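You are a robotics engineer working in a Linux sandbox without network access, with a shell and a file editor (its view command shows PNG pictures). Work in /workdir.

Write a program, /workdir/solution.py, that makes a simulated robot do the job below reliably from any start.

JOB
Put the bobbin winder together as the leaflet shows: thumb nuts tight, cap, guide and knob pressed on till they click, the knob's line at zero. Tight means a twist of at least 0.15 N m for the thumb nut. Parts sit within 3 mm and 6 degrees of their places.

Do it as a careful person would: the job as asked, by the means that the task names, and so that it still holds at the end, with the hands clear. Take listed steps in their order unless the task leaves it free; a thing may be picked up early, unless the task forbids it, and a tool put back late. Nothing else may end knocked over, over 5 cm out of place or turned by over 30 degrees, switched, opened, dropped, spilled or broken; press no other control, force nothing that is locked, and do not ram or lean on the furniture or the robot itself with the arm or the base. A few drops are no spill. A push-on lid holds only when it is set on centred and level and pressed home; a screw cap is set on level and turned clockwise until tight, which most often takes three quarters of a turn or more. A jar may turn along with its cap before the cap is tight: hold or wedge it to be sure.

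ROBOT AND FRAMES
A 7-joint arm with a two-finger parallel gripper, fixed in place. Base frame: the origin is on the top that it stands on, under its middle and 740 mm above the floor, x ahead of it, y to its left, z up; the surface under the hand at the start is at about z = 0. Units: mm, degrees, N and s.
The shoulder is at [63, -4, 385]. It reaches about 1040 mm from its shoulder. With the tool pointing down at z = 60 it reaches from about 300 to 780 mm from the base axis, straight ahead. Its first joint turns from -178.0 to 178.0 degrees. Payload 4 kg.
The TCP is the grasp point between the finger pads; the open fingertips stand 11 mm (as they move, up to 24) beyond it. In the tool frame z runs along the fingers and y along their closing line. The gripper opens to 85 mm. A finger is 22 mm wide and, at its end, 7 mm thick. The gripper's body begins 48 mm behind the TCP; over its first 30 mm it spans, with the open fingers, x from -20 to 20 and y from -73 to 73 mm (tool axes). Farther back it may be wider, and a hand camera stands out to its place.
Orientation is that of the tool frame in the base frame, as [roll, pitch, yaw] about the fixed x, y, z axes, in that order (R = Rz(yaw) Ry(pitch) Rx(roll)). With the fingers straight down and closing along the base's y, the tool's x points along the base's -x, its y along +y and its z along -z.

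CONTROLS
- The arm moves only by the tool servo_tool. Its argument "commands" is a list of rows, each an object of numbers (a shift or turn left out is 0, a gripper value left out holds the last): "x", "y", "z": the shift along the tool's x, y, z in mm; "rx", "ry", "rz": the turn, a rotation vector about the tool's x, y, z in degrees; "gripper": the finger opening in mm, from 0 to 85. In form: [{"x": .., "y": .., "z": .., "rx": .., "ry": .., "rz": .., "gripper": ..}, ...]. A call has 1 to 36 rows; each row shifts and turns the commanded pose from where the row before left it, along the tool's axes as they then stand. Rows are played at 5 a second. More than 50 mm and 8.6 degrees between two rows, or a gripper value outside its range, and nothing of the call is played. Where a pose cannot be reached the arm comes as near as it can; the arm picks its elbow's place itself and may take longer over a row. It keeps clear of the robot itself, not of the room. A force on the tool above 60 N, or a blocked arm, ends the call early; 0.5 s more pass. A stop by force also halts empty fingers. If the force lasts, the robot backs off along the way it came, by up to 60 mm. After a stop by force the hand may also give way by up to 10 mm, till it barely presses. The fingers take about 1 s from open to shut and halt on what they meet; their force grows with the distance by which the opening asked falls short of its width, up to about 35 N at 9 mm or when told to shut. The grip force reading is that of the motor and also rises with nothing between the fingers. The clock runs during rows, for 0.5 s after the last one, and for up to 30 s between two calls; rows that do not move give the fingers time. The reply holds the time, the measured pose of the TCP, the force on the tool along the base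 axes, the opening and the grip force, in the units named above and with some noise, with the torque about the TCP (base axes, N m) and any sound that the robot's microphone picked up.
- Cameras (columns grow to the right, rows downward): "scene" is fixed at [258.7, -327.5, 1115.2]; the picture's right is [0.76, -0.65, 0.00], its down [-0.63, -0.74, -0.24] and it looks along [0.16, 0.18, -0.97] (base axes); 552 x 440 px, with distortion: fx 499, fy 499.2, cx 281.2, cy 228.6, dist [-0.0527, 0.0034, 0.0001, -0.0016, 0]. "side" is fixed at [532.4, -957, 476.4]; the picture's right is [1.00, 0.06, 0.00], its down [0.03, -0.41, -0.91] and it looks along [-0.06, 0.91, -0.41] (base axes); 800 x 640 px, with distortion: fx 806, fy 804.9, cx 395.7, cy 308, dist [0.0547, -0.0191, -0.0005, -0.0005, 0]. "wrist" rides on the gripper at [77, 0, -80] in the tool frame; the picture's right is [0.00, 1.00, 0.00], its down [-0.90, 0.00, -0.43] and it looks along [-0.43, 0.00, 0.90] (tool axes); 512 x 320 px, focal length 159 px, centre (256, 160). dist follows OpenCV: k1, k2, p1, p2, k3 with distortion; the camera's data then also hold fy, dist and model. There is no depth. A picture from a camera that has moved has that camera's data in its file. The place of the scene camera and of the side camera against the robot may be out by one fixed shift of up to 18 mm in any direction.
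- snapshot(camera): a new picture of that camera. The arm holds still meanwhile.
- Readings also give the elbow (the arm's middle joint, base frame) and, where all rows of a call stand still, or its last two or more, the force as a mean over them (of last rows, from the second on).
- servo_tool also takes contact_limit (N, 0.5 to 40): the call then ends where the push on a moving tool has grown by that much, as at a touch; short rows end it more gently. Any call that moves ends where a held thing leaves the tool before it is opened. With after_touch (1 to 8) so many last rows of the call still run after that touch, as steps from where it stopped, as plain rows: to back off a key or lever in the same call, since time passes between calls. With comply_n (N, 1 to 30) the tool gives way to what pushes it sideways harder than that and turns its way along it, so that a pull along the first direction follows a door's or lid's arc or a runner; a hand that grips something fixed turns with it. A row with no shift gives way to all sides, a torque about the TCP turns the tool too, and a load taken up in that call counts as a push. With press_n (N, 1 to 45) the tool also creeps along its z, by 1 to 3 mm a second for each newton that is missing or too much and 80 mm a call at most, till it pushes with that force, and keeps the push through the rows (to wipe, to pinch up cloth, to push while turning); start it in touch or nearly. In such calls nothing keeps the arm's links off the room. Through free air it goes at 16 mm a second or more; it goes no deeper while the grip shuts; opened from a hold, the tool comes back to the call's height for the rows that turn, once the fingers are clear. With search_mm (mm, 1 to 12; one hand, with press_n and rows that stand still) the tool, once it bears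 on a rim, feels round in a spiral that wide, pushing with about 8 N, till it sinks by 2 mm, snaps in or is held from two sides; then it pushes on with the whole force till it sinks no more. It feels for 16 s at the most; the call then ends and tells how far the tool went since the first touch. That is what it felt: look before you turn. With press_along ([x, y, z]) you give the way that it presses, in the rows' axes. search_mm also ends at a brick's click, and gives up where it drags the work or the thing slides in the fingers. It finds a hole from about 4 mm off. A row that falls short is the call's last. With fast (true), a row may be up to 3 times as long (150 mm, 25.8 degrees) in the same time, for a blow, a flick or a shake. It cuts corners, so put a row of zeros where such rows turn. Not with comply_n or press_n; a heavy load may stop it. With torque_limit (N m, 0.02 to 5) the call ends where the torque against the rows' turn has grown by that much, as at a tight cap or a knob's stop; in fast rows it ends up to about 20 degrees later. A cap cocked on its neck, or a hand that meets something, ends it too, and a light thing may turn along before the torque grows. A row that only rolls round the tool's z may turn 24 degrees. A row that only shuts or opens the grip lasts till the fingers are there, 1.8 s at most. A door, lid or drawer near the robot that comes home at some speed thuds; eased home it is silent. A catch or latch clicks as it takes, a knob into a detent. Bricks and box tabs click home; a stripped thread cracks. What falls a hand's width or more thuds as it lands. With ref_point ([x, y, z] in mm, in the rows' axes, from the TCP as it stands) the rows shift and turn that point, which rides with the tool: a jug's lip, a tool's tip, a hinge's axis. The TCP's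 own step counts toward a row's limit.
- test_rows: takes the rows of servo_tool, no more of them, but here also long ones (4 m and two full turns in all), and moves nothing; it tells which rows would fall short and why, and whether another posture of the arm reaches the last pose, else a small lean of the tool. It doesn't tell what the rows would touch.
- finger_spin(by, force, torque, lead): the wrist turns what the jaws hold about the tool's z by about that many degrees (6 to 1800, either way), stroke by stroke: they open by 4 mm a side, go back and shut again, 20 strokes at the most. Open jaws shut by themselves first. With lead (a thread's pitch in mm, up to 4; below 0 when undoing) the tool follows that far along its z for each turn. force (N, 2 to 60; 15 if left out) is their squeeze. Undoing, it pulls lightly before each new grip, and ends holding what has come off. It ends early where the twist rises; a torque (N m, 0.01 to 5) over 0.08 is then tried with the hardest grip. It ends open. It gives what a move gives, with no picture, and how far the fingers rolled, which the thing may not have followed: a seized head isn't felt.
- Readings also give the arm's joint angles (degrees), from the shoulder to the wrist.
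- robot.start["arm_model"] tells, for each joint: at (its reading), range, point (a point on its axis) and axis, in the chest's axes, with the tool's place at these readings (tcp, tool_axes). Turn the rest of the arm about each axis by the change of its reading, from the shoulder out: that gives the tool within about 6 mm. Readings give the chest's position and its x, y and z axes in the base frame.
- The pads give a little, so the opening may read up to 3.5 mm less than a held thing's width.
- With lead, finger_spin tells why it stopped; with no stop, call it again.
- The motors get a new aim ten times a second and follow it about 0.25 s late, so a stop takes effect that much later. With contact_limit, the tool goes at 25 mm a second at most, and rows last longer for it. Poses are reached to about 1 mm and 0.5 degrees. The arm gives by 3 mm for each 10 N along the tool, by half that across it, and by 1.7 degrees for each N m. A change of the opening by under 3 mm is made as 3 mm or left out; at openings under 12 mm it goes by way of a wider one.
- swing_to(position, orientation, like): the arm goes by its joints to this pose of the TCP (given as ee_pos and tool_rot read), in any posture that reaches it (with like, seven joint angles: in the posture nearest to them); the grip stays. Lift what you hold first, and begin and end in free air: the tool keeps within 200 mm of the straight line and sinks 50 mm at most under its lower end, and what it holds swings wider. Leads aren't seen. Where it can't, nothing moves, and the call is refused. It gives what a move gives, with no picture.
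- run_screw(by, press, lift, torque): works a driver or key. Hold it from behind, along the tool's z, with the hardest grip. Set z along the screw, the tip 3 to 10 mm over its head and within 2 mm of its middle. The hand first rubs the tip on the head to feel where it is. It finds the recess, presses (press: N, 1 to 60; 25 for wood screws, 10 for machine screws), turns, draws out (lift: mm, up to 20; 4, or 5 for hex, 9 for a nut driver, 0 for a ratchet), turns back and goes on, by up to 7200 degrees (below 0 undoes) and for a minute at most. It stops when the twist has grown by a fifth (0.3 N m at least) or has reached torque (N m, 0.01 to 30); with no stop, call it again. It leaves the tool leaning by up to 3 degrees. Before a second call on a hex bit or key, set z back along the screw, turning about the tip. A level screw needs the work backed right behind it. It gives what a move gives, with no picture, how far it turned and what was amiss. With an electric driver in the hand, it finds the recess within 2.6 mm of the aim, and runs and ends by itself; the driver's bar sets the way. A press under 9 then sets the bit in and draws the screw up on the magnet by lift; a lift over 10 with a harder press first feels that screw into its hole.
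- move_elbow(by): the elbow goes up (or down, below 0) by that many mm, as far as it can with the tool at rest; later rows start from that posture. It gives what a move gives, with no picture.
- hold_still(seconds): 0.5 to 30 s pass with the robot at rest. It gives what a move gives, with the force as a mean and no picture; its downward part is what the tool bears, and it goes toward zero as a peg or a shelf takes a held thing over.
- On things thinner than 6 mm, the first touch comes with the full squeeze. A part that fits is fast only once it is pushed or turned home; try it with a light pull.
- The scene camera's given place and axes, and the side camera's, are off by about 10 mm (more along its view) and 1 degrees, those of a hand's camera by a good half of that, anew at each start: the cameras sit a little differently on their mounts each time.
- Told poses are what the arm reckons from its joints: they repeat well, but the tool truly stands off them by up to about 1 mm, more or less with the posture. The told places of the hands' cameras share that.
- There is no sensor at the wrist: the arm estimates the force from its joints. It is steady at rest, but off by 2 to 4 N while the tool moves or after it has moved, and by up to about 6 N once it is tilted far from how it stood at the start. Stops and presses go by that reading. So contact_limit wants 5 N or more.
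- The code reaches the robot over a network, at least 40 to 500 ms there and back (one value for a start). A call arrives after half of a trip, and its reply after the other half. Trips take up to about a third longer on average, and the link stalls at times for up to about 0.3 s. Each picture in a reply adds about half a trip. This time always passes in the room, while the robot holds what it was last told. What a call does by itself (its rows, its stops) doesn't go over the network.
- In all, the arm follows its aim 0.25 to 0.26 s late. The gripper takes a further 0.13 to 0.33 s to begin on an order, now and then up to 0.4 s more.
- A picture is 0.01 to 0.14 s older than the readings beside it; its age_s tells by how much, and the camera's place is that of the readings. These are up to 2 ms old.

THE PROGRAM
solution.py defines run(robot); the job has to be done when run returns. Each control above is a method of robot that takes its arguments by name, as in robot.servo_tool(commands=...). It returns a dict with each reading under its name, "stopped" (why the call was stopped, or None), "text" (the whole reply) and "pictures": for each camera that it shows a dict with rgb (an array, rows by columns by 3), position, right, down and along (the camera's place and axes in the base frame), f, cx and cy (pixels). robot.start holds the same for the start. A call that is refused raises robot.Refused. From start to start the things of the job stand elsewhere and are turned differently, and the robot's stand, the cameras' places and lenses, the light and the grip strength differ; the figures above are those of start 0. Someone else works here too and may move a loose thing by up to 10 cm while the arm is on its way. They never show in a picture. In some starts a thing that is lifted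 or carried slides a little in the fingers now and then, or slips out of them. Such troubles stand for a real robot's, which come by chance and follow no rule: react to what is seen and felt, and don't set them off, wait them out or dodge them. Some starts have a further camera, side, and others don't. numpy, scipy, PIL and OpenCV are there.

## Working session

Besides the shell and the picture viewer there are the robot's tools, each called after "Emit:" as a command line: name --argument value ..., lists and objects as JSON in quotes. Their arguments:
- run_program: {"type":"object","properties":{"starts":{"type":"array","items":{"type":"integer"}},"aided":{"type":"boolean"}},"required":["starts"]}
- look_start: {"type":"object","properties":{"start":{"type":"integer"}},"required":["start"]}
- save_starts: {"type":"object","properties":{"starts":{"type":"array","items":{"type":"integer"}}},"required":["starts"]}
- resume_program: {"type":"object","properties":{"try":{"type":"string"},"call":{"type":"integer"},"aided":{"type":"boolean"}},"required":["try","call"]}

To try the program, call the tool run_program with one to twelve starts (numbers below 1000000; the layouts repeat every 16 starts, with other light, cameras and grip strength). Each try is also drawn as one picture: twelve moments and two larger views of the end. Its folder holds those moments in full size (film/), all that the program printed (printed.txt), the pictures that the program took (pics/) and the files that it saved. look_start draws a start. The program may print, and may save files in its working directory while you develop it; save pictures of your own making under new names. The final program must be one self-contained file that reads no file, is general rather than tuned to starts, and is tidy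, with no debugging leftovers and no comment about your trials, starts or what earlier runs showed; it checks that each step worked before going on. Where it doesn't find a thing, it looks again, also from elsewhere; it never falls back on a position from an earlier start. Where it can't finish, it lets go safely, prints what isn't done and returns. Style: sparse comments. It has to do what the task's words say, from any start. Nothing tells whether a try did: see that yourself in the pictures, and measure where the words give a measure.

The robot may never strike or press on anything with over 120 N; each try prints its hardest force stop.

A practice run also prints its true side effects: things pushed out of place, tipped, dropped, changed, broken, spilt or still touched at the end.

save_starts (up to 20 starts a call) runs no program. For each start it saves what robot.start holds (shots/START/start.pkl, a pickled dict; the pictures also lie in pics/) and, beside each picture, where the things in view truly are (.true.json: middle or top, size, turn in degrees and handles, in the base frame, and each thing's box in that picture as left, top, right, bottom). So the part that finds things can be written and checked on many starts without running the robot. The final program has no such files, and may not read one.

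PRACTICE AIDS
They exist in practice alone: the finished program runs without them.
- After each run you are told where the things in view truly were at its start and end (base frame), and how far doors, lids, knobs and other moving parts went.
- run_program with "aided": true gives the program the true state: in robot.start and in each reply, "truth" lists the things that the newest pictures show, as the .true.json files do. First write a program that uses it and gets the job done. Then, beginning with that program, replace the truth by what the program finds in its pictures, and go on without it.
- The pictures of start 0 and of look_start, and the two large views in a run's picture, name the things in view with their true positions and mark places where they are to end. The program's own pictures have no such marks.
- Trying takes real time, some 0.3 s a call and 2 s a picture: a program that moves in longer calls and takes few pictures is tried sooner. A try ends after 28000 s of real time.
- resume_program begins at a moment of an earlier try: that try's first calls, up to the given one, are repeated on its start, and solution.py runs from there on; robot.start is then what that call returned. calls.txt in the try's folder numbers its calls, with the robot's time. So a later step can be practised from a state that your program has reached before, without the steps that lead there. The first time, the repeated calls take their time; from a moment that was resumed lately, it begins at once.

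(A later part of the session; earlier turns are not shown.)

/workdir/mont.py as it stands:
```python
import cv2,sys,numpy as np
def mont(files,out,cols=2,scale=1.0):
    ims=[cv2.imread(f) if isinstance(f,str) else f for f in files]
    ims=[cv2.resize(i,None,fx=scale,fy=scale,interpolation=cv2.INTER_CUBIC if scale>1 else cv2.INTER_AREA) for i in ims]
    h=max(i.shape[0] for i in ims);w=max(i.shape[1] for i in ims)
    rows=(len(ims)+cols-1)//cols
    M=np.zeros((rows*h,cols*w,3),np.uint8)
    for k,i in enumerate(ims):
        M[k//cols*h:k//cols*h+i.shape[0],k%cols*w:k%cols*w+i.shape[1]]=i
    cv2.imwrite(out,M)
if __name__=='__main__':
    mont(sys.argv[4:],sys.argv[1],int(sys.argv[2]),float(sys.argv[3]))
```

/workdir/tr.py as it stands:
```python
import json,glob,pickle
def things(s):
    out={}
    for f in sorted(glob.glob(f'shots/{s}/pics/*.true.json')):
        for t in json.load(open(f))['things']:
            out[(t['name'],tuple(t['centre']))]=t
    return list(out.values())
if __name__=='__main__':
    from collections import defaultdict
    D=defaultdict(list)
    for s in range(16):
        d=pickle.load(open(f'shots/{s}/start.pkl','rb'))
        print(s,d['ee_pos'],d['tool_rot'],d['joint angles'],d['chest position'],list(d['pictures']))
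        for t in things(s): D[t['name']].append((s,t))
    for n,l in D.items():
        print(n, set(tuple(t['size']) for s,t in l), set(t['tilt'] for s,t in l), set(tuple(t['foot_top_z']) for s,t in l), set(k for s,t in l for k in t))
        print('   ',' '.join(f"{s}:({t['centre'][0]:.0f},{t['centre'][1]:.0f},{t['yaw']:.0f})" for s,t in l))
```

View /workdir/v/a.png

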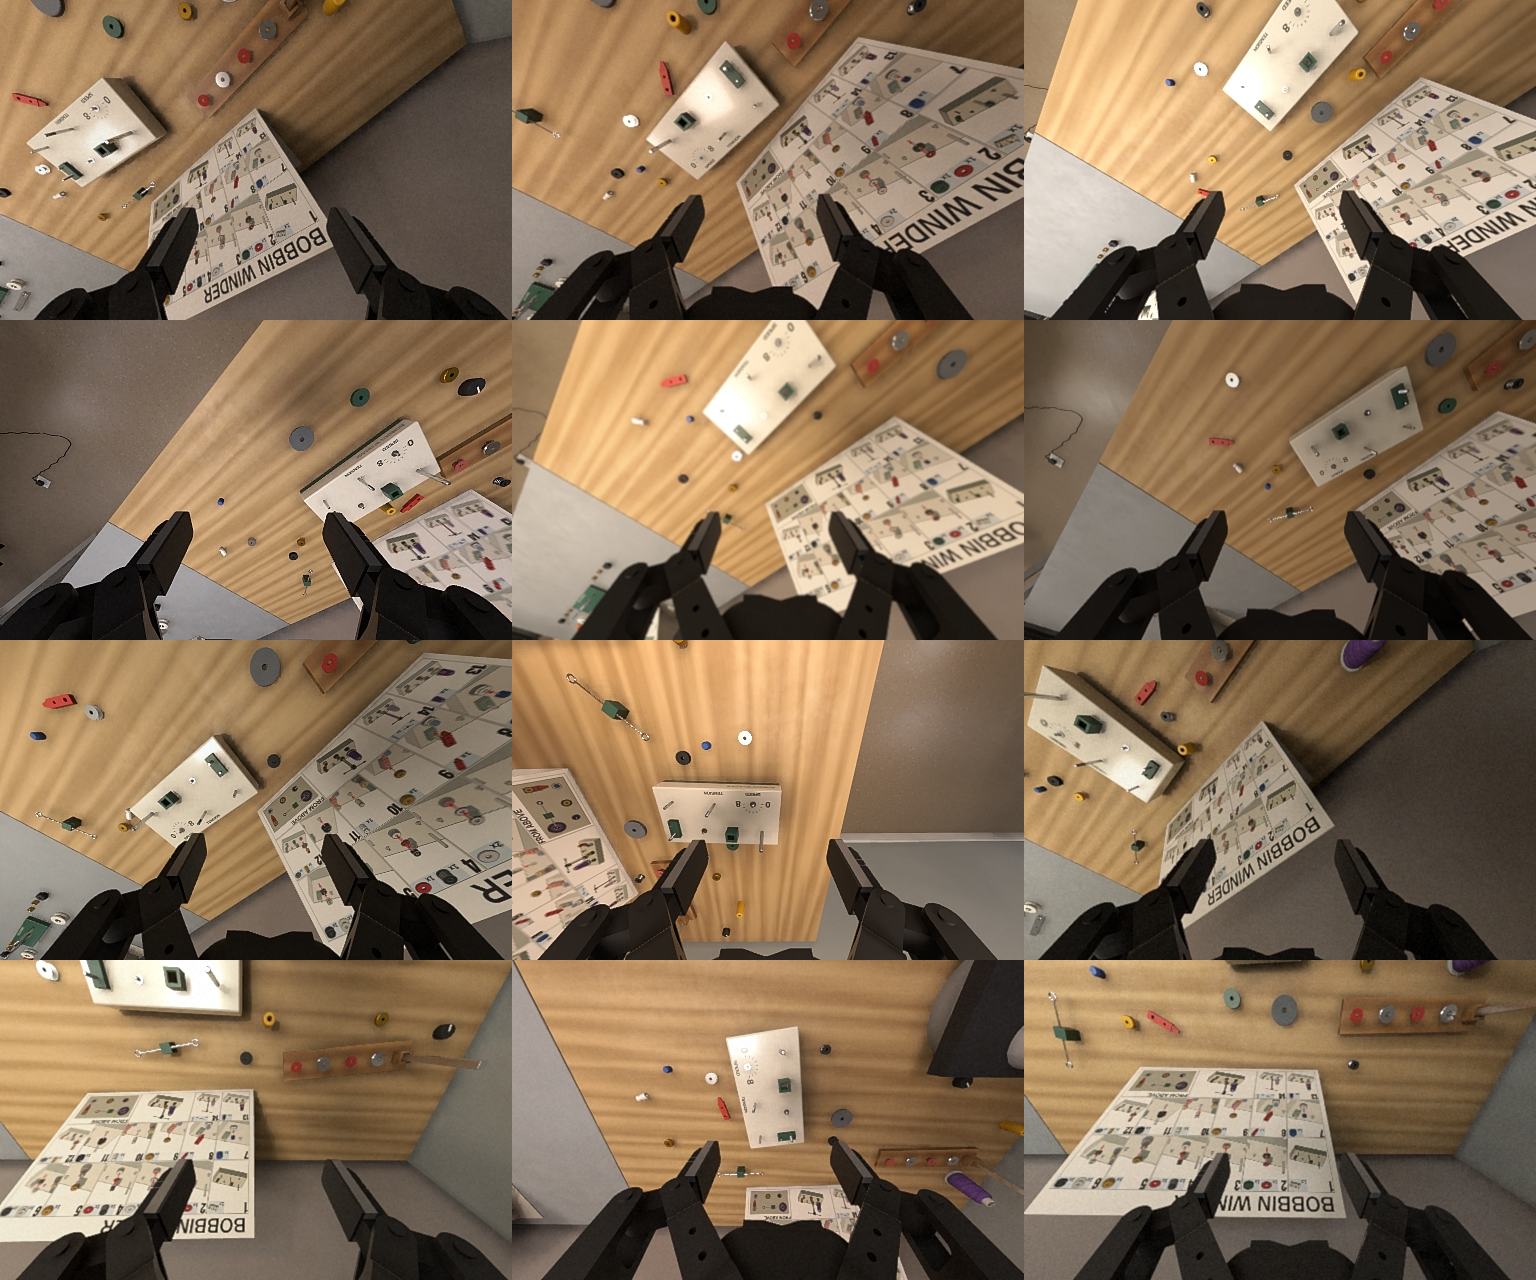

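```bash
cd /workdir; cat > t1.py <<'E'
import pickle,numpy as np,cv2,glob
from scipy.spatial.transform import Rotation as Ro
np.set_printoptions(precision=2,suppress=True,linewidth=200)
for s in sorted(int(x.split('/')[1]) for x in glob.glob('shots/*')):
    d=pickle.load(open(f'shots/{s}/start.pkl','rb'))
    R=Ro.from_euler('xyz',d['tool_rot'],degrees=True).as_matrix(); p=np.array(d['ee_pos'])
    w=d['pictures']['wrist']
    print(s,R.T@(w['position']-p),R.T@w['right'],R.T@w['along'],w['f'],w['cx'],w['cy'],w.get('dist'),w['rgb'].shape, '|',[(k,v['rgb'].shape[:2],v['f'],v['position'].round()) for k,v in d['pictures'].items() if k!='wrist'])
E
python3 t1.py
```

```text
0 [ 77.26   0.74 -79.73] [-0.  1.  0.] [-0.43 -0.    0.9 ] 159.1 256.0 160.0 None (320, 512, 3) | [('scene', (440, 552), 499.0, array([ 259., -328., 1115.])), ('side', (640, 800), 806.0, array([ 532., -957.,  476.]))]
1 [ 77.8  -0.2 -79.6] [ 0.  1. -0.] [-0.43  0.    0.9 ] 159.1 256.0 160.0 None (320, 512, 3) | [('scene', (440, 552), 564.4, array([  899., -1036.,   870.])), ('side', (640, 800), 881.0, array([ 1252., -1447.,   633.]))]
2 [ 77.    0.8 -79.7] [-0.  1.  0.] [-0.43 -0.    0.9 ] 159.1 256.0 160.0 None (320, 512, 3) | [('scene', (440, 552), 452.5, array([ 312., -417., 1093.])), ('side', (640, 800), 727.9, array([ 777., -877.,  543.]))]
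3 [ 76.3   -0.07 -79.6 ] [-0.  1. -0.] [-0.43 -0.    0.9 ] 159.1 256.0 160.0 None (320, 512, 3) | [('scene', (440, 552), 415.8, array([ 447., -402., 1077.])), ('side', (640, 800), 743.0, array([ 794., -906.,  364.]))]
4 [ 76.06   0.13 -79.63] [-0.  1.  0.] [-0.43 -0.    0.9 ] 159.1 256.0 160.0 None (320, 512, 3) | [('scene', (440, 552), 558.3, array([ 598.,    3., 1486.])), ('side', (640, 800), 764.9, array([ 390., -905.,  578.]))]
5 [ 77.5    0.36 -79.9 ] [ 0.  1. -0.] [-0.43  0.    0.9 ] 159.1 256.0 160.0 None (320, 512, 3) | [('scene', (440, 552), 484.4, array([ 375.,  372., 1076.])), ('side', (640, 800), 685.2, array([ 540., -862.,  534.]))]
6 [ 77.26   0.9  -79.83] [ 0.  1. -0.] [-0.43  0.    0.9 ] 159.1 256.0 160.0 None (320, 512, 3) | [('scene', (440, 552), 447.5, array([ 662.,  125., 1095.])), ('side', (640, 800), 724.1, array([ 921., -834.,  372.]))]
7 [ 77.4  -0.2 -79.9] [-0.  1. -0.] [-0.43  0.    0.9 ] 159.1 256.0 160.0 None (320, 512, 3) | [('scene', (440, 552), 517.3, array([ 784.,  493., 1090.])), ('side', (640, 800), 791.6, array([-336.,  709.,  460.]))]
8 [ 77.4    0.64 -79.7 ] [-0.  1.  0.] [-0.43 -0.    0.9 ] 159.1 256.0 160.0 None (320, 512, 3) | [('scene', (440, 552), 450.2, array([ 486., -169., 1124.])), ('side', (640, 800), 821.5, array([ 639., -961.,  417.]))]
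9 [ 77.2   -0.74 -79.6 ] [-0.  1. -0.] [-0.43  0.    0.9 ] 159.1 256.0 160.0 None (320, 512, 3) | [('scene', (440, 552), 510.3, array([ 573.,   62., 1086.])), ('side', (640, 800), 754.8, array([ 740., -845.,  511.]))]
10 [ 75.94   0.51 -79.67] [-0.  1.  0.] [-0.43 -0.    0.9 ] 159.1 256.0 160.0 None (320, 512, 3) | [('scene', (440, 552), 577.6, array([-196.,  234., 1351.])), ('side', (640, 800), 711.9, array([ -30., -891.,  406.]))]
11 [ 76.4   1.1 -79.6] [0. 1. 0.] [-0.43 -0.    0.9 ] 159.1 256.0 160.0 None (320, 512, 3) | [('scene', (440, 552), 577.6, array([ 209., -450., 1415.])), ('side', (640, 800), 780.7, array([ 792., -710.,  496.]))]
12 [ 77.   -1.  -79.6] [ 0.  1. -0.] [-0.43  0.    0.9 ] 159.1 256.0 160.0 None (320, 512, 3) | [('scene', (440, 552), 577.6, array([ 524.,  118., 1524.])), ('side', (640, 800), 816.7, array([ 729., -908.,  384.]))]
13 [ 77.8   0.  -79.8] [-0.  1. -0.] [-0.43  0.    0.9 ] 159.1 256.0 160.0 None (320, 512, 3) | [('scene', (440, 552), 448.9, array([ 544., -473., 1076.])), ('side', (640, 800), 729.6, array([ -123., -1080.,   529.]))]
14 [ 76.9    0.87 -79.8 ] [ 0.  1. -0.] [-0.43  0.    0.9 ] 159.1 256.0 160.0 None (320, 512, 3) | [('scene', (440, 552), 402.3, array([ 539.,  200., 1028.])), ('side', (640, 800), 696.2, array([ 607., -883.,  546.]))]
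15 [ 77.2   0.7 -79.4] [-0.  1. -0.] [-0.43 -0.    0.9 ] 159.1 256.0 160.0 None (320, 512, 3) | [('scene', (440, 552), 466.0, array([  22., -360., 1127.])), ('side', (640, 800), 714.2, array([  -77., -1161.,   346.]))]
```

Emit:
save_starts --starts '[16,17,18,19,20,21,22,23,24,25,26,27,28,29,30,31,32,39,55,1000]'

```text
shots/16: start.pkl, pics/000_scene.true.json, pics/000_wrist.true.json, pics/000_side.true.json
shots/17: start.pkl, pics/000_scene.true.json, pics/000_wrist.true.json, pics/000_side.true.json
shots/18: start.pkl, pics/000_scene.true.json, pics/000_wrist.true.json, pics/000_side.true.json
shots/19: start.pkl, pics/000_scene.true.json, pics/000_wrist.true.json, pics/000_side.true.json
shots/20: start.pkl, pics/000_scene.true.json, pics/000_wrist.true.json, pics/000_side.true.json
shots/21: start.pkl, pics/000_scene.true.json, pics/000_wrist.true.json, pics/000_side.true.json
shots/22: start.pkl, pics/000_scene.true.json, pics/000_wrist.true.json, pics/000_side.true.json
shots/23: start.pkl, pics/000_scene.true.json, pics/000_wrist.true.json, pics/000_side.true.json
shots/24: start.pkl, pics/000_scene.true.json, pics/000_wrist.true.json, pics/000_side.true.json
shots/25: start.pkl, pics/000_scene.true.json, pics/000_wrist.true.json, pics/000_side.true.json
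shots/26: start.pkl, pics/000_scene.true.json, pics/000_wrist.true.json, pics/000_side.true.json
shots/27: start.pkl, pics/000_scene.true.json, pics/000_wrist.true.json, pics/000_side.true.json
shots/28: start.pkl, pics/000_scene.true.json, pics/000_wrist.true.json, pics/000_side.true.json
shots/29: start.pkl, pics/000_scene.true.json, pics/000_wrist.true.json, pics/000_side.true.json
shots/30: start.pkl, pics/000_scene.true.json, pics/000_wrist.true.json, pics/000_side.true.json
shots/31: start.pkl, pics/000_scene.true.json, pics/000_wrist.true.json, pics/000_side.true.json
shots/32: start.pkl, pics/000_scene.true.json, pics/000_wrist.true.json, pics/000_side.true.json
shots/39: start.pkl, pics/000_scene.true.json, pics/000_wrist.true.json, pics/000_side.true.json
shots/55: start.pkl, pics/000_scene.true.json, pics/000_wrist.true.json, pics/000_side.true.json
shots/1000: start.pkl, pics/000_scene.true.json, pics/000_wrist.true.json, pics/000_side.true.json
```

```bash
cd /workdir; python3 t1.py | tail -20; python3 - <<'E'
import cv2,numpy as np,pickle
from tr import things
for s in (0,16,32,7,23,39,55):
    d=pickle.load(open(f'shots/{s}/start.pkl','rb'))
    print(s,d['ee_pos'],[(t['name'][:8],t['centre'][:2],t['yaw']) for t in things(s)][:8])
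E
python3 mont.py v/a.png 3 1 shots/{0,16,32,7,23,39}/pics/000_wrist.png shots/{0,16,32,7,23,39}/pics/000_scene.png
```

```text
16 [ 77.64   0.   -79.76] [0. 1. 0.] [-0.43 -0.    0.9 ] 159.1 256.0 160.0 None (320, 512, 3) | [('scene', (440, 552), 577.6, array([ 695.,  170., 1450.])), ('side', (640, 800), 748.3, array([ 707., -905.,  511.]))]
17 [ 76.96  -0.84 -79.93] [ 0.  1. -0.] [-0.43  0.    0.9 ] 159.1 256.0 160.0 None (320, 512, 3) | [('scene', (440, 552), 577.6, array([ 562.,  187., 1452.])), ('side', (640, 800), 881.0, array([  509., -1267.,   647.]))]
18 [ 76.2   -0.47 -79.7 ] [-0.  1. -0.] [-0.43  0.    0.9 ] 159.1 256.0 160.0 None (320, 512, 3) | [('scene', (440, 552), 435.7, array([ 575.,  149., 1114.])), ('side', (640, 800), 790.8, array([ 629., -965.,  455.]))]
19 [ 76.3  -0.6 -79.6] [0. 1. 0.] [-0.43 -0.    0.9 ] 159.1 256.0 160.0 None (320, 512, 3) | [('scene', (440, 552), 516.4, array([ 329., -344., 1093.])), ('side', (640, 800), 733.1, array([ 742., -904.,  451.]))]
20 [ 76.6    0.13 -79.7 ] [ 0.  1. -0.] [-0.43  0.    0.9 ] 159.1 256.0 160.0 None (320, 512, 3) | [('scene', (440, 552), 577.6, array([ 506.,   71., 1494.])), ('side', (640, 800), 761.5, array([ 556., -908.,  528.]))]
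21 [ 76.8   -0.57 -79.7 ] [0. 1. 0.] [-0.43 -0.    0.9 ] 159.1 256.0 160.0 None (320, 512, 3) | [('scene', (440, 552), 414.5, array([ 191.,  332., 1078.])), ('side', (640, 800), 715.6, array([ 829., -738.,  545.]))]
22 [ 76.3   0.3 -79.8] [0. 1. 0.] [-0.43 -0.    0.9 ] 159.1 256.0 160.0 None (320, 512, 3) | [('scene', (440, 552), 468.9, array([ 740.,  -50., 1109.])), ('side', (640, 800), 881.0, array([  894., -1160.,   680.]))]
23 [ 76.32   0.31 -79.97] [ 0.  1. -0.] [-0.43  0.    0.9 ] 159.1 256.0 160.0 None (320, 512, 3) | [('scene', (440, 552), 511.7, array([ 304.,  604., 1086.])), ('side', (640, 800), 854.3, array([-196.,  853.,  566.]))]
24 [ 78.1    0.06 -79.6 ] [ 0.  1. -0.] [-0.43  0.    0.9 ] 159.1 256.0 160.0 None (320, 512, 3) | [('scene', (440, 552), 488.0, array([ 416.,    0., 1129.])), ('side', (640, 800), 789.4, array([ 449., -994.,  398.]))]
25 [ 76.9   0.9 -79.7] [0. 1. 0.] [-0.43  0.    0.9 ] 159.1 256.0 160.0 None (320, 512, 3) | [('scene', (440, 552), 509.6, array([ 299., -325., 1052.])), ('side', (640, 800), 765.5, array([ 847., -824.,  467.]))]
26 [ 75.9    0.27 -79.5 ] [-0.  1.  0.] [-0.43 -0.    0.9 ] 159.1 256.0 160.0 None (320, 512, 3) | [('scene', (440, 552), 484.4, array([ 412., -343., 1041.])), ('side', (640, 800), 717.4, array([-173., -815.,  462.]))]
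27 [ 78.   -0.1 -79.7] [-0.  1.  0.] [-0.43 -0.    0.9 ] 159.1 256.0 160.0 None (320, 512, 3) | [('scene', (440, 552), 438.9, array([ 159.,  373., 1108.])), ('side', (640, 800), 759.7, array([ 805., -722.,  435.]))]
28 [ 76.66   0.63 -79.73] [ 0.  1. -0.] [-0.43  0.    0.9 ] 159.1 256.0 160.0 None (320, 512, 3) | [('scene', (440, 552), 577.6, array([ 577., -965.,  344.])), ('side', (640, 800), 881.0, array([  734., -1657.,   614.]))]
29 [ 77.5   -0.04 -79.7 ] [-0.  1.  0.] [-0.43 -0.    0.9 ] 159.1 256.0 160.0 None (320, 512, 3) | [('scene', (440, 552), 416.3, array([  81., -599., 1069.])), ('side', (640, 800), 789.2, array([ -239., -1063.,   391.]))]
30 [ 76.1   0.5 -79.7] [-0.  1. -0.] [-0.43 -0.    0.9 ] 159.1 256.0 160.0 None (320, 512, 3) | [('scene', (440, 552), 577.6, array([ 810.,  -90., 1376.])), ('side', (640, 800), 881.0, array([  482., -1302.,   411.]))]
31 [ 77.3   0.4 -79.9] [0. 1. 0.] [-0.43  0.    0.9 ] 159.1 256.0 160.0 None (320, 512, 3) | [('scene', (440, 552), 477.3, array([ 579., -281., 1075.])), ('side', (640, 800), 731.3, array([ -346., -1023.,   431.]))]
32 [ 76.1   -0.27 -79.9 ] [0. 1. 0.] [-0.43 -0.    0.9 ] 159.1 256.0 160.0 None (320, 512, 3) | [('scene', (440, 552), 438.6, array([ 640.,  154., 1098.])), ('side', (640, 800), 815.5, array([ 742., -932.,  359.]))]
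39 [ 77.66   0.06 -79.74] [0. 1. 0.] [-0.43 -0.    0.9 ] 159.1 256.0 160.0 None (320, 512, 3) | [('scene', (440, 552), 515.5, array([ 386.,  456., 1139.])), ('side', (640, 800), 849.4, array([-168.,  891.,  556.]))]
55 [ 76.6    0.77 -79.8 ] [ 0.  1. -0.] [-0.43  0.    0.9 ] 159.1 256.0 160.0 None (320, 512, 3) | [('scene', (440, 552), 564.3, array([ 674.,  484., 1109.])), ('side', (640, 800), 752.4, array([-374.,  621.,  397.]))]
1000 [ 77.96   0.06 -79.84] [ 0.  1. -0.] [-0.43  0.    0.9 ] 159.1 256.0 160.0 None (320, 512, 3) | [('scene', (440, 552), 501.5, array([ 227., -214., 1103.])), ('side', (640, 800), 815.8, array([ 598., -919.,  570.]))]
0 [435.5, 324.9, 322.4] [('winder h', [469.0, -42.0], -60.0), ('tension ', [259.0, 50.0], 10.0), ('felt was', [308.0, 298.0], -48.0), ('tension ', [268.0, 343.0], -48.0), ('tension ', [348.0, 254.0], -48.0), ('felt was', [388.0, 210.0], -48.0), ('tension ', [93.0, 229.0], -38.0), ('stop lev', [390.0, -186.0], 74.0)]
16 [530.3, -115.9, 330.3] [('winder h', [469.0, -42.0], -60.0), ('tension ', [259.0, 50.0], 10.0), ('felt was', [308.0, 298.0], -48.0), ('tension ', [268.0, 343.0], -48.0), ('tension ', [348.0, 254.0], -48.0), ('felt was', [389.0, 209.0], -48.0), ('tension ', [93.0, 229.0], -38.0), ('stop lev', [390.0, -186.0], 74.0)]
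32 [498.9, -282.0, 297.3] [('winder h', [469.0, -42.0], -60.0), ('tension ', [259.0, 50.0], 10.0), ('felt was', [308.0, 298.0], -48.0), ('tension ', [268.0, 343.0], -48.0), ('tension ', [348.0, 254.0], -48.0), ('felt was', [388.0, 210.0], -48.0), ('tension ', [93.0, 229.0], -38.0), ('stop lev', [390.0, -186.0], 74.0)]
7 [338.8, 424.8, 274.0] [('winder h', [444.0, 320.0], -92.0), ('tension ', [558.0, 326.0], -63.0), ('felt was', [764.0, 120.0], -177.0), ('tension ', [823.0, 123.0], -177.0), ('tension ', [704.0, 117.0], -177.0), ('felt was', [644.0, 114.0], -177.0), ('tension ', [687.0, 25.0], -47.0), ('stop lev', [2.0, 260.0], 180.0)]
23 [543.3, 16.6, 285.7] [('winder h', [444.0, 320.0], -92.0), ('tension ', [558.0, 326.0], -63.0), ('felt was', [764.0, 120.0], -177.0), ('tension ', [823.0, 123.0], -177.0), ('tension ', [704.0, 117.0], -177.0), ('felt was', [644.0, 114.0], -177.0), ('tension ', [687.0, 25.0], -47.0), ('stop lev', [2.0, 260.0], 180.0)]
39 [406.9, 268.9, 301.8] [('winder h', [444.0, 320.0], -92.0), ('tension ', [558.0, 326.0], -63.0), ('felt was', [764.0, 120.0], -177.0), ('tension ', [823.0, 123.0], -177.0), ('tension ', [704.0, 117.0], -177.0), ('felt was', [644.0, 114.0], -177.0), ('tension ', [687.0, 25.0], -47.0), ('stop lev', [2.0, 260.0], 180.0)]
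55 [519.4, -98.8, 268.8] [('winder h', [444.0, 320.0], -92.0), ('tension ', [558.0, 326.0], -63.0), ('felt was', [764.0, 120.0], -177.0), ('tension ', [823.0, 123.0], -177.0), ('tension ', [704.0, 117.0], -177.0), ('felt was', [644.0, 114.0], -177.0), ('tension ', [687.0, 25.0], -47.0), ('stop lev', [2.0, 260.0], 180.0)]
```

View /workdir/v/a.png

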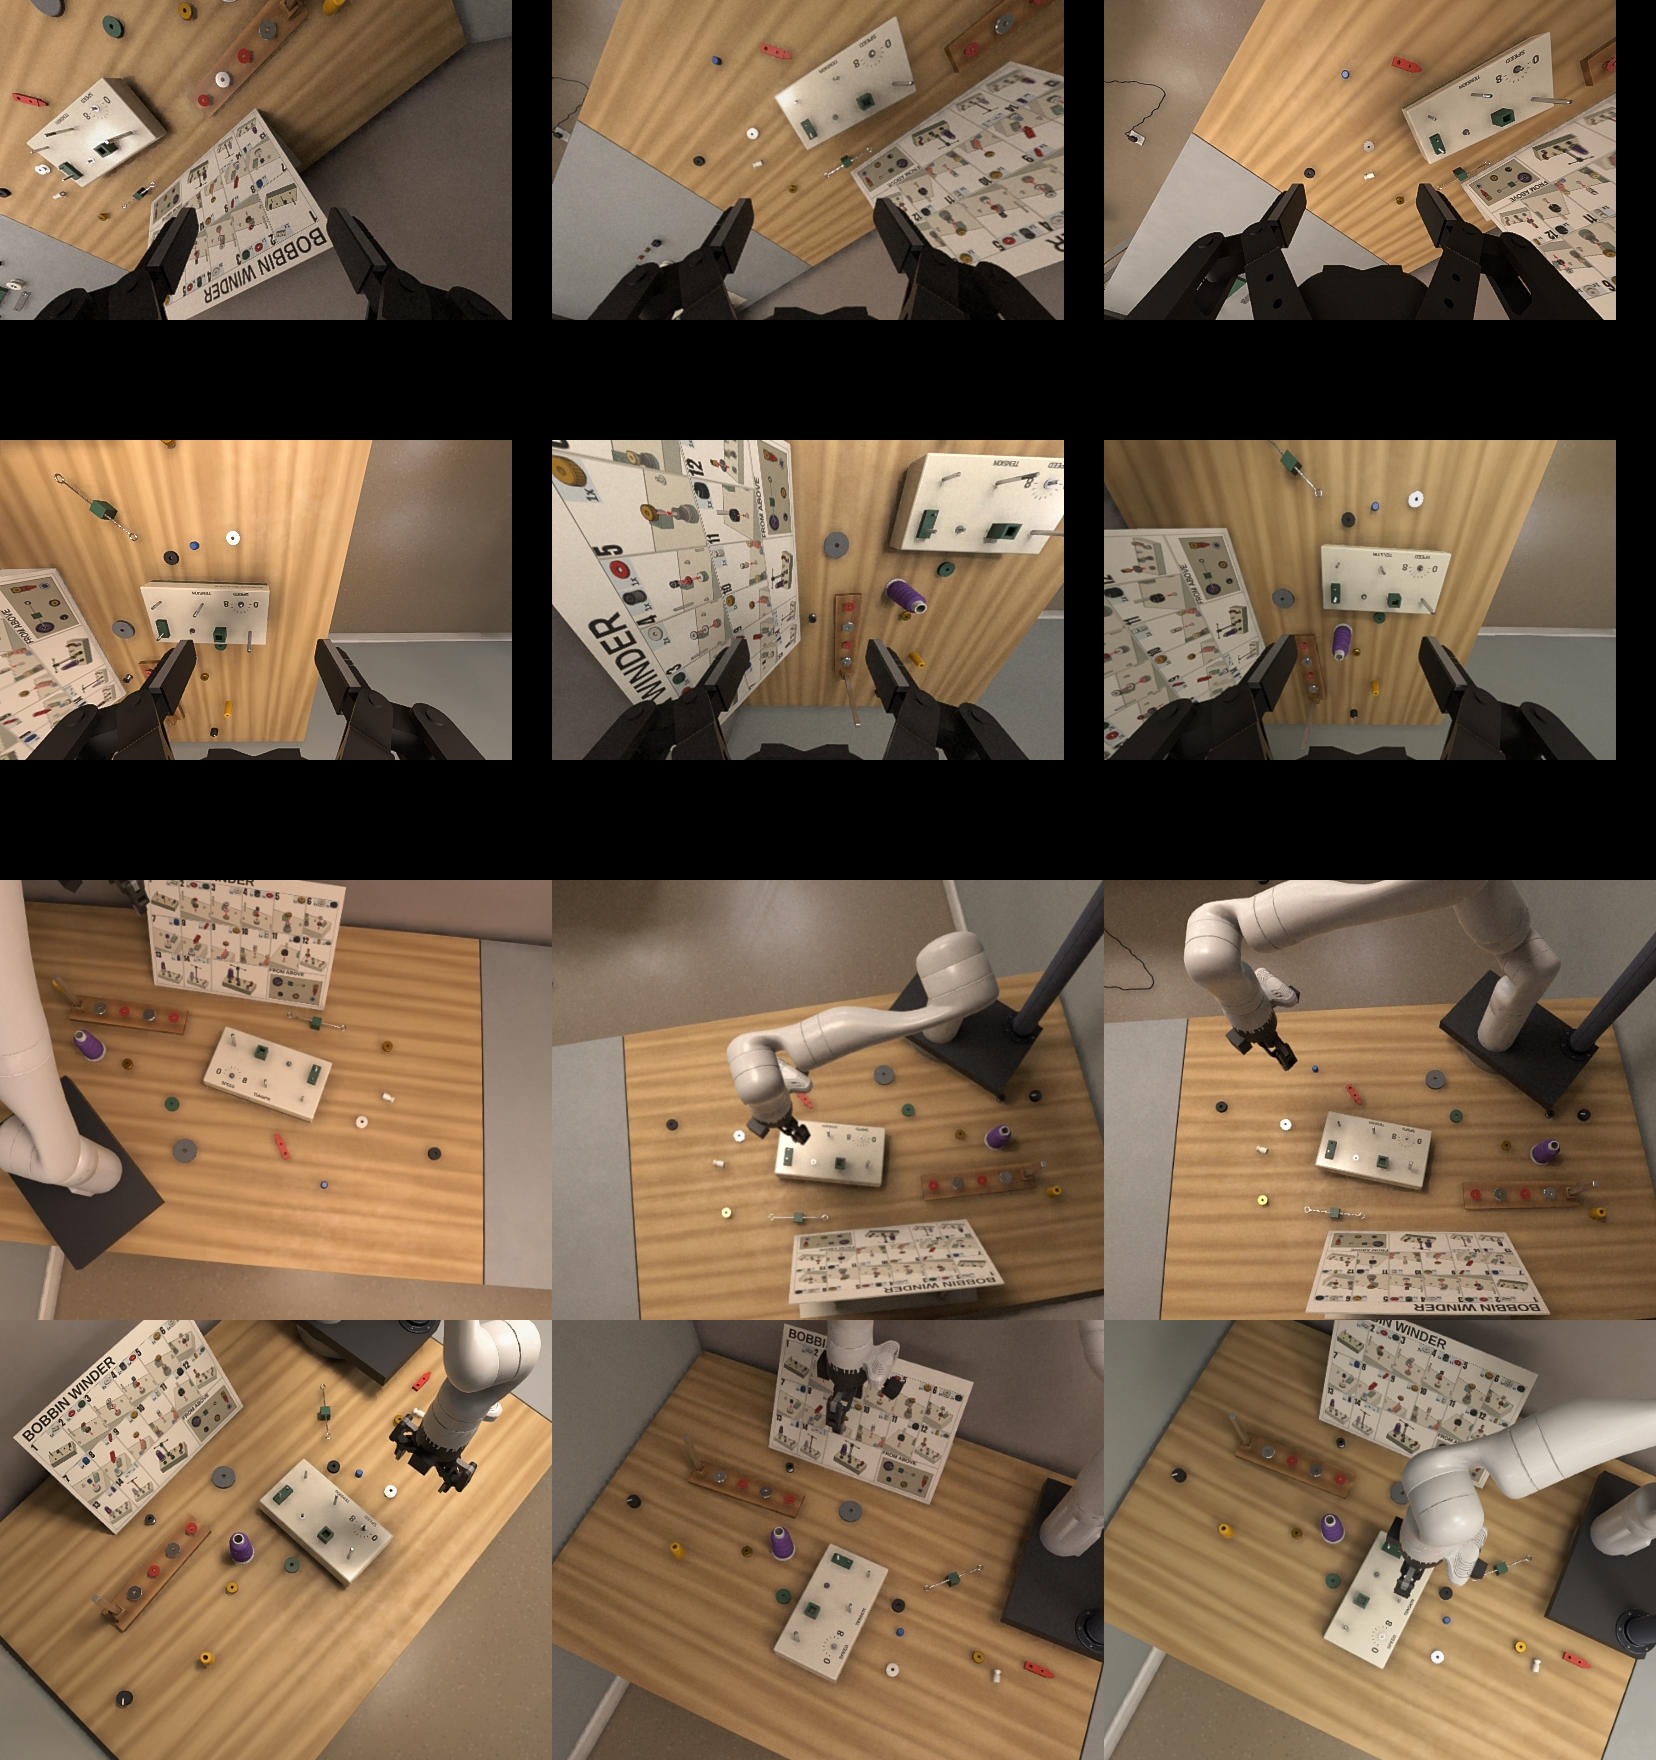

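```bash
cd /workdir; cat > xl.py <<'E'
import numpy as np, cv2, pickle, time, os
from scipy.spatial.transform import Rotation as Ro
np.set_printoptions(precision=2,suppress=True,linewidth=200)
def rotm(rpy): return Ro.from_euler('xyz',rpy,degrees=True).as_matrix()
def rv(v): return Ro.from_rotvec(np.radians(v)).as_matrix()
def down(yaw,tilt=0):
    return rv([0,0,yaw])@np.diag([-1.,1,-1])@rv([0,tilt,0])
CAM=np.array([77.,0,-80]); CAMR=np.array([[0,1,0],[-.9026,0,-.4305],[-.4305,0,.9026]]).T
class X:
    def __init__(s,robot):
        s.r=robot; s.last=robot.start; s.shots=[]
    @property
    def p(s): return np.array(s.last['ee_pos'],float)
    @property
    def R(s): return rotm(s.last['tool_rot'])
    def call(s,name,**k):
        s.last=getattr(s.r,name)(**k); return s.last
    def rows(s,p,R,step=45,ang=8,p0=None,R0=None):
        p0=s.p if p0 is None else p0; R0=s.R if R0 is None else R0
        w=Ro.from_matrix(R0.T@R).as_rotvec(degrees=True)
        n=int(max(1,np.ceil(np.linalg.norm(p-p0)/step),np.ceil(np.linalg.norm(w)/ang)))
        out=[]
        for i in range(n):
            d=(R0@rv(w*i/n)).T@(p-p0)/n
            out.append(dict(x=d[0],y=d[1],z=d[2],rx=w[0]/n,ry=w[1]/n,rz=w[2]/n))
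        return [{k:float(v) for k,v in r.items()} for r in out]
    def go(s,p,R=None,grip=None,step=45,**k):
        p=np.array(p,float); R=s.R if R is None else R
        rows=s.rows(p,R,step)
        if grip is not None: rows[0]['gripper']=grip
        for i in range(0,len(rows),36): s.call('servo_tool',commands=rows[i:i+36],**k)
        e=s.p-p; a=Ro.from_matrix(R.T@s.R).as_rotvec(degrees=True)
        print('go',p,'err',e,a,s.last['stopped'],'F',s.last['contact_force'],'t',s.last['time'])
        return s.last
    def snap(s,tag='',cam='wrist'):
        r=s.call('snapshot',camera=cam); d=dict(r); d['tag']=tag; s.shots.append(d); return r['pictures'][cam]
    def save(s,name):
        pickle.dump(s.shots,open(name,'wb'))
E
cat > solution.py <<'E'
import sys,os
sys.path.insert(0,'/workdir')
print(os.getcwd(),os.listdir('.'))
from xl import *
def run(robot):
    x=X(robot)
    print([a for a in dir(robot) if not a.startswith('_')])
    print(robot.start.get('truth'))
    t=time.time()
    r=x.go([380,200,330],down(0)); print(r['text']); print({k:type(v) for k,v in r.items()},list(r['pictures']),time.time()-t)
    t=time.time();x.snap(); print(x.last['text'],time.time()-t)
    A=np.array([406,322,5.]);B=np.array([675,-6,5.]);D=np.array([514,408,280.])
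    u=(B-A)/np.linalg.norm(B-A); v=D-A; v-=u*(u@v); H=np.linalg.norm(v); v/=H; n=np.cross(u,v)
    W=np.linalg.norm(B-A)
    print(u,v,n,W,H)
    # camera faces the leaflet, picture upside down
    def look(a,b,dist):
        c=A+u*a*W+v*b*H+n*dist
        Rc=np.stack([-u,v,-n],1)
        R=Rc@CAMR.T
        return c-R@CAM,R
    p,R=look(.5,.6,260)
    print(robot.test_rows(commands=x.rows(p,R,1000,170))['text'])
    x.go(p,R); x.snap('all')
    for a,b in [(.17,.75),(.5,.75),(.83,.75),(.83,.45),(.5,.45),(.17,.45),(.17,.3),(.5,.3),(.83,.3)]:
        p,R=look(a,b,125)
        x.go(p,R); x.snap('leaf')
    x.save('leaf.pkl')
E
```

```text
(no output)
```

```bash
cd /workdir; sed -i 's/look(a,b,125)/look(a,b,150)/; s/(.17,.3),(.5,.3),(.83,.3)/(.17,.33),(.5,.33),(.83,.33)/' solution.py
```

```text
(no output)
```

Emit:
run_program --starts '[0]' --aided true

```text
start 0: the program crashed; ended at 2 s after 2 calls; force stops 0; side effects: none; picture: runs/004_start0/film.png
truly, at the start (base frame, mm): winder housing middle [469.0, -42.0, 58.0], turned -60.0 degrees; tension base middle [259.0, 50.0, 5.0], turned 10.0 degrees; felt washer middle [308.0, 298.0, 26.0], turned -48.0 degrees; tension disc middle [268.0, 343.0, 26.0], turned -48.0 degrees; tension disc middle [348.0, 254.0, 26.0], turned -48.0 degrees; felt washer middle [388.0, 210.0, 26.0], turned -48.0 degrees; tension spring middle [93.0, 229.0, 8.0], turned -38.0 degrees; stop lever middle [390.0, -186.0, 5.0], turned 74.0 degrees; drive collar middle [645.0, -422.0, 5.0], turned 98.0 degrees; empty bobbin middle [566.0, -261.0, 6.0], turned -62.0 degrees; felt pad middle [216.0, -55.0, 5.0], turned -105.0 degrees; cone holder middle [227.0, 459.0, 21.0], turned -94.0 degrees;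 quilting thread cone middle [195.0, 274.0, 50.0], turned 43.0 degrees; square mast middle [234.0, 380.0, 89.0], turned -48.0 degrees; eyelet bar middle [643.0, -13.0, 14.0], turned -55.0 degrees; thumb nut middle [237.0, 193.0, 7.0], turned 100.0 degrees
truly, at the end (base frame, mm): winder housing middle [469.0, -42.0, 58.0], turned -60.0 degrees; tension base middle [259.0, 50.0, 5.0], turned 10.0 degrees; felt washer middle [308.0, 298.0, 26.0], turned -48.0 degrees; tension disc middle [268.0, 343.0, 26.0], turned -48.0 degrees; tension disc middle [348.0, 254.0, 26.0], turned -48.0 degrees; felt washer middle [388.0, 210.0, 26.0], turned -48.0 degrees; tension spring middle [93.0, 229.0, 8.0], turned -38.0 degrees; stop lever middle [390.0, -186.0, 5.0], turned 74.0 degrees; drive collar middle [645.0, -422.0, 5.0], turned 98.0 degrees; empty bobbin middle [566.0, -261.0, 6.0], turned -62.0 degrees; felt pad middle [216.0, -55.0, 5.0], turned -105.0 degrees; cone holder middle [227.0, 459.0, 21.0], turned -94.0 degrees; quilting thread cone middle [195.0, 274.0, 50.0], turned 43.0 degrees; square mast middle [234.0, 380.0, 89.0], turned -48.0 degrees; eyelet bar middle [643.0, -13.0, 14.0], turned -55.0 degrees; thumb nut middle [237.0, 193.0, 7.0], turned 100.0 degrees
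lder', 'centre': [227.0, 459.0, 21.0], 'size': [27.0, 27.0, 42.0], 'yaw': -94.0, 'tilt': 0, 'foot_top_z': [0.0, 42.0]}, {'name': 'quilting thread cone', 'centre': [195.0, 274.0, 50.0], 'size': [52.0, 50.0, 100.0], 'yaw': 43.0, 'tilt': 0, 'foot_top_z': [0.0, 100.0]}, {'name': 'square mast', 'centre': [234.0, 380.0, 89.0], 'size': [12.0, 12.0, 150.0], 'yaw': -48.0, 'tilt': 0, 'foot_top_z': [14.0, 164.0]}, {'name': 'eyelet bar', 'centre': [643.0, -13.0, 14.0], 'size': [149.0, 22.0, 27.0], 'yaw': -55.0, 'tilt': 0, 'foot_top_z': [0.0, 27.0]}, {'name': 'thumb nut', 'centre': [237.0, 193.0, 7.0], 'size': [25.0, 25.0, 14.0], 'yaw': 100.0, 'tilt': 0, 'foot_top_z': [0.0, 14.0]}]
go [380. 200. 330.] err [-0.7  0.   0. ] [-0.1 -0.1 -0.1] None F [-0.2, -0.7, 0.8] t 1.5
time: 1.5
ee_pos: [379.3, 200.0, 330.0]
tool_rot: [179.9, 0.1, -179.9]
contact_force: [-0.2, -0.7, 0.8]
moment: [-0.11, 0.05, 0.03]
finger_gap: 85.2
gripper_force: 0.1
joint angles: [22.3, 14.6, -11.9, 104.9, 3.4, 60.7, 144.6]
elbow: [159.1, 35.0, 792.0]
joints allow a turn about the tool's z of: [360.0, -100.0]
chest position: [0.2, -0.1, 384.9]
chest axes: [[1.0, 0.0, 0.0], [0.0, 1.0, 0.0], [0.0, 0.0, 1.0]]
{'stopped': <class 'NoneType'>, 'text': <class 'str'>, 'time': <class 'float'>, 'ee_pos': <class 'list'>, 'tool_rot': <class 'list'>, 'contact_force': <class 'list'>, 'moment': <class 'list'>, 'finger_gap': <class 'float'>, 'gripper_force': <class 'float'>, 'joint angles': <class 'list'>, 'elbow': <class 'list'>, "joints allow a turn about the tool's z of": <class 'list'>, 'chest position': <class 'list'>, 'chest axes': <class 'list'>, 'truth': <class 'list'>, 'pictures': <class 'dict'>} [] 0.2980005741119385
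taken 0.27640199661254883
[ 0.63 -0.77  0.  ] [0.35 0.28 0.89] [-0.69 -0.57  0.45] 424.19924563817887 307.70284588901
Traceback (most recent call last):
  File "solution.py", line 23, in run
    print(robot.test_rows(commands=x.rows(p,R,1000,170))['text'])
                                   ~~~~~~^^^^^^^^^^^^^^
  File "/workdir/xl.py", line 19, in rows
    p0=s.p if p0 is None else p0; R0=s.R if R0 is None else R0
       ^^^
  File "/workdir/xl.py", line 13, in p
    def p(s): return np.array(s.last['ee_pos'],float)
                              ~~~~~~^^^^^^^^^^
KeyError: 'ee_pos'
```

```bash
cd /workdir; python3 - <<'E'
s=open('xl.py').read()
s=s.replace("r=s.call('snapshot',camera=cam); d=dict(r);","r=s.r.snapshot(camera=cam); d=dict(s.last); d.update(r);")
open('xl.py','w').write(s)
s=open('solution.py').read()
s=s.replace("    print(robot.start.get('truth'))\n","").replace("print(x.last['text'],time.time()-t)","print(list(x.shots[-1]),time.time()-t)")
open('solution.py','w').write(s)
E
ls -R runs/004_start0; head -c 600 runs/004_start0/printed.txt
```

```text
runs/004_start0:
calls.txt
film
film.png
pics
printed.txt
solution.py

runs/004_start0/film:
00_0s.png
01_0s.png
02_0s.png
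03_0s.png
04_0s.png
05_0s.png
06_2s.png
07_2s.png
08_2s.png
09_2s.png
10_2s.png
11_2s.png

runs/004_start0/pics:
000_scene.json
000_scene.png
000_side.json
000_side.png
000_wrist.json
000_wrist.png
002_wrist.json
002_wrist.png
/workdir/runs/004_start0 ['.link', 'solution.py', 'printed.txt', 'pics']
['Refused', 'start']
[{'name': 'winder housing', 'centre': [469.0, -42.0, 58.0], 'size': [260.0, 140.0, 116.0], 'yaw': -60.0, 'tilt': 0, 'foot_top_z': [0.0, 116.0]}, {'name': 'tension base', 'centre': [259.0, 50.0, 5.0], 'size': [33.0, 33.0, 10.0], 'yaw': 10.0, 'tilt': 0, 'foot_top_z': [0.0, 10.0]}, {'name': 'felt washer', 'centre': [308.0, 298.0, 26.0], 'size': [25.0, 25.0, 3.0], 'yaw': -48.0, 'tilt': 0, 'foot_top_z': [24.0, 27.0]}, {'name': 'tension disc', 'centre': [268.0, 343.0, 26.0], 'size': [30.0, 30.0, 3.0], 'yaw'
```

Emit:
run_program --starts '[0]' --aided true

```text
start 0: the program ran to its end; ended at 19 s after 23 calls; force stops 0; side effects: none; picture: runs/005_start0/film.png
truly, at the start (base frame, mm): winder housing middle [469.0, -42.0, 58.0], turned -60.0 degrees; tension base middle [259.0, 50.0, 5.0], turned 10.0 degrees; felt washer middle [308.0, 298.0, 26.0], turned -48.0 degrees; tension disc middle [268.0, 343.0, 26.0], turned -48.0 degrees; tension disc middle [348.0, 254.0, 26.0], turned -48.0 degrees; felt washer middle [388.0, 210.0, 26.0], turned -48.0 degrees; tension spring middle [93.0, 229.0, 8.0], turned -38.0 degrees; stop lever middle [390.0, -186.0, 5.0], turned 74.0 degrees; drive collar middle [645.0, -422.0, 5.0], turned 98.0 degrees; empty bobbin middle [566.0, -261.0, 6.0], turned -62.0 degrees; felt pad middle [216.0, -55.0, 5.0], turned -105.0 degrees; cone holder middle [227.0, 459.0, 21.0], turned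 -94.0 degrees; quilting thread cone middle [195.0, 274.0, 50.0], turned 43.0 degrees; square mast middle [234.0, 380.0, 89.0], turned -48.0 degrees; eyelet bar middle [643.0, -13.0, 14.0], turned -55.0 degrees; thumb nut middle [237.0, 193.0, 7.0], turned 100.0 degrees
truly, at the end (base frame, mm): winder housing middle [469.0, -42.0, 58.0], turned -60.0 degrees; tension base middle [259.0, 50.0, 5.0], turned 10.0 degrees; felt washer middle [308.0, 298.0, 26.0], turned -48.0 degrees; tension disc middle [268.0, 343.0, 26.0], turned -48.0 degrees; tension disc middle [348.0, 254.0, 26.0], turned -48.0 degrees; felt washer middle [388.0, 210.0, 26.0], turned -48.0 degrees; tension spring middle [93.0, 229.0, 8.0], turned -38.0 degrees; stop lever middle [390.0, -186.0, 5.0], turned 74.0 degrees; drive collar middle [645.0, -422.0, 5.0], turned 98.0 degrees; empty bobbin middle [566.0, -261.0, 6.0], turned -62.0 degrees; felt pad middle [216.0, -55.0, 5.0], turned -105.0 degrees; cone holder middle [227.0, 459.0, 21.0], turned -94.0 degrees; quilting thread cone middle [195.0, 274.0, 50.0], turned 43.0 degrees; square mast middle [234.0, 380.0, 89.0], turned -48.0 degrees; eyelet bar middle [643.0, -13.0, 14.0], turned -55.0 degrees; thumb nut middle [237.0, 193.0, 7.0], turned 100.0 degrees
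/workdir/runs/005_start0 ['.link', 'solution.py', 'printed.txt', 'pics']
['Refused', 'start']
go [380. 200. 330.] err [-0.7  0.   0. ] [-0.1 -0.1 -0.1] None F [-0.2, -0.7, 0.8] t 1.5
time: 1.5
ee_pos: [379.3, 200.0, 330.0]
tool_rot: [179.9, 0.1, -179.9]
contact_force: [-0.2, -0.7, 0.8]
moment: [-0.11, 0.05, 0.03]
finger_gap: 85.2
gripper_force: 0.1
joint angles: [22.3, 14.6, -11.9, 104.9, 3.4, 60.7, 144.6]
elbow: [159.1, 35.0, 792.0]
joints allow a turn about the tool's z of: [360.0, -100.0]
chest position: [0.2, -0.1, 384.9]
chest axes: [[1.0, 0.0, 0.0], [0.0, 1.0, 0.0], [0.0, 0.0, 1.0]]
{'stopped': <class 'NoneType'>, 'text': <class 'str'>, 'time': <class 'float'>, 'ee_pos': <class 'list'>, 'tool_rot': <class 'list'>, 'contact_force': <class 'list'>, 'moment': <class 'list'>, 'finger_gap': <class 'float'>, 'gripper_force': <class 'float'>, 'joint angles': <class 'list'>, 'elbow': <class 'list'>, "joints allow a turn about the tool's z of": <class 'list'>, 'chest position': <class 'list'>, 'chest axes': <class 'list'>, 'truth': <class 'list'>, 'pictures': <class 'dict'>} [] 0.25765085220336914
['stopped', 'text', 'time', 'ee_pos', 'tool_rot', 'contact_force', 'moment', 'finger_gap', 'gripper_force', 'joint angles', 'elbow', "joints allow a turn about the tool's z of", 'chest position', 'chest axes', 'truth', 'pictures', 'taken', 'tag'] 0.28355860710144043
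[ 0.63 -0.77  0.  ] [0.35 0.28 0.89] [-0.69 -0.57  0.45] 424.19924563817887 307.70284588901
every row is in reach
go [509.84 132.85 270.71] err [0.26 0.25 0.39] [-0.08  0.24  0.28] None F [-0.9, 1.3, 1.1] t 4.2
go [513.1  316.57 262.61] err [ 0.    0.03 -0.71] [ 0.31  0.14 -0.11] None F [-1.2, 1.2, 1.9] t 6.0
go [601.87 208.33 262.61] err [-0.27  0.77 -0.31] [-0.23 -0.25 -0.04] None F [-2.7, 1.9, 1.3] t 7.5
go [690.64 100.09 262.61] err [ 0.76 -1.99 -0.11] [-0.17 -0.05  0.04] None F [-0.9, 1.5, 0.6] t 9.1
go [658.61  73.83 180.11] err [-0.11  0.37  0.59] [-0.07 -0.25  0.04] None F [0.0, 1.5, 1.1] t 10.6
go [569.84 182.07 180.11] err [ 1.06 -0.17 -0.21] [ 0.35  0.14 -0.19] None F [-0.6, 1.2, 1.5] t 12.6
go [481.07 290.31 180.11] err [-0.97  0.69  0.09] [ 0.11  0.15 -0.11] None F [-0.8, 1.9, 1.8] t 14.2
go [468.27 279.8  147.11] err [ 0.93  0.3  -0.71] [ 0.01  0.15 -0.11] None F [-1.7, 2.0, 2.6] t 15.1
go [557.04 171.56 147.11] err [-0.64 -0.56  0.09] [-0.24 -0.26  0.2 ] None F [-2.4, 2.0, 0.4] t 17.4
go [645.81  63.32 147.11] err [-0.71 -0.32 -0.11] [-0.2   0.25  0.12] None F [-0.4, 0.7, 1.4] t 19.1
```

```bash
cd /workdir; cat > t1.py <<'E'
import pickle,numpy as np,cv2
from xl import *
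S=pickle.load(open('runs/005_start0/leaf.pkl','rb'))
for d in S:
    R=rotm(d['tool_rot']); w=d['pictures']['wrist']
    print(R.T@(w['position']-d['ee_pos']),R.T@w['along'],R.T@w['right'])
ims=[cv2.rotate(d['pictures']['wrist']['rgb'][...,::-1].copy(),cv2.ROTATE_180) for d in S]
from mont import mont
mont([i[110:,96:416] for i in ims[2:5]]+[i[110:,96:416] for i in ims[5:8][::-1]],'v/a.png',2,2.8)
mont([i[110:,96:416] for i in ims[8:11]]+[ims[1][110:,96:416]],'v/b.png',2,2.8)
E
python3 t1.py
```

```text
[ 77.26   0.57 -79.83] [-0.43 -0.    0.9 ] [-0.  1.  0.]
[ 77.53  -0.17 -79.15] [-0.43  0.    0.9 ] [-0.  1. -0.]
[ 76.95   0.38 -79.95] [-0.43  0.    0.9 ] [ 0.  1. -0.]
[ 76.78  -1.47 -80.16] [-0.43 -0.    0.9 ] [-0.  1.  0.]
[ 77.2    0.68 -79.74] [-0.43 -0.    0.9 ] [-0.  1.  0.]
[ 77.21   1.04 -79.6 ] [-0.43  0.    0.9 ] [ 0.  1. -0.]
[ 76.93   0.87 -79.82] [-0.43  0.    0.9 ] [ 0.  1. -0.]
[ 76.85   0.69 -79.62] [-0.43  0.    0.9 ] [-0.  1. -0.]
[ 77.54   0.84 -79.77] [-0.43  0.    0.9 ] [ 0.  1. -0.]
[ 77.13   0.79 -79.66] [-0.43 -0.    0.9 ] [-0.  1.  0.]
[ 77.36   0.68 -80.02] [-0.43 -0.    0.9 ] [-0.  1.  0.]
```

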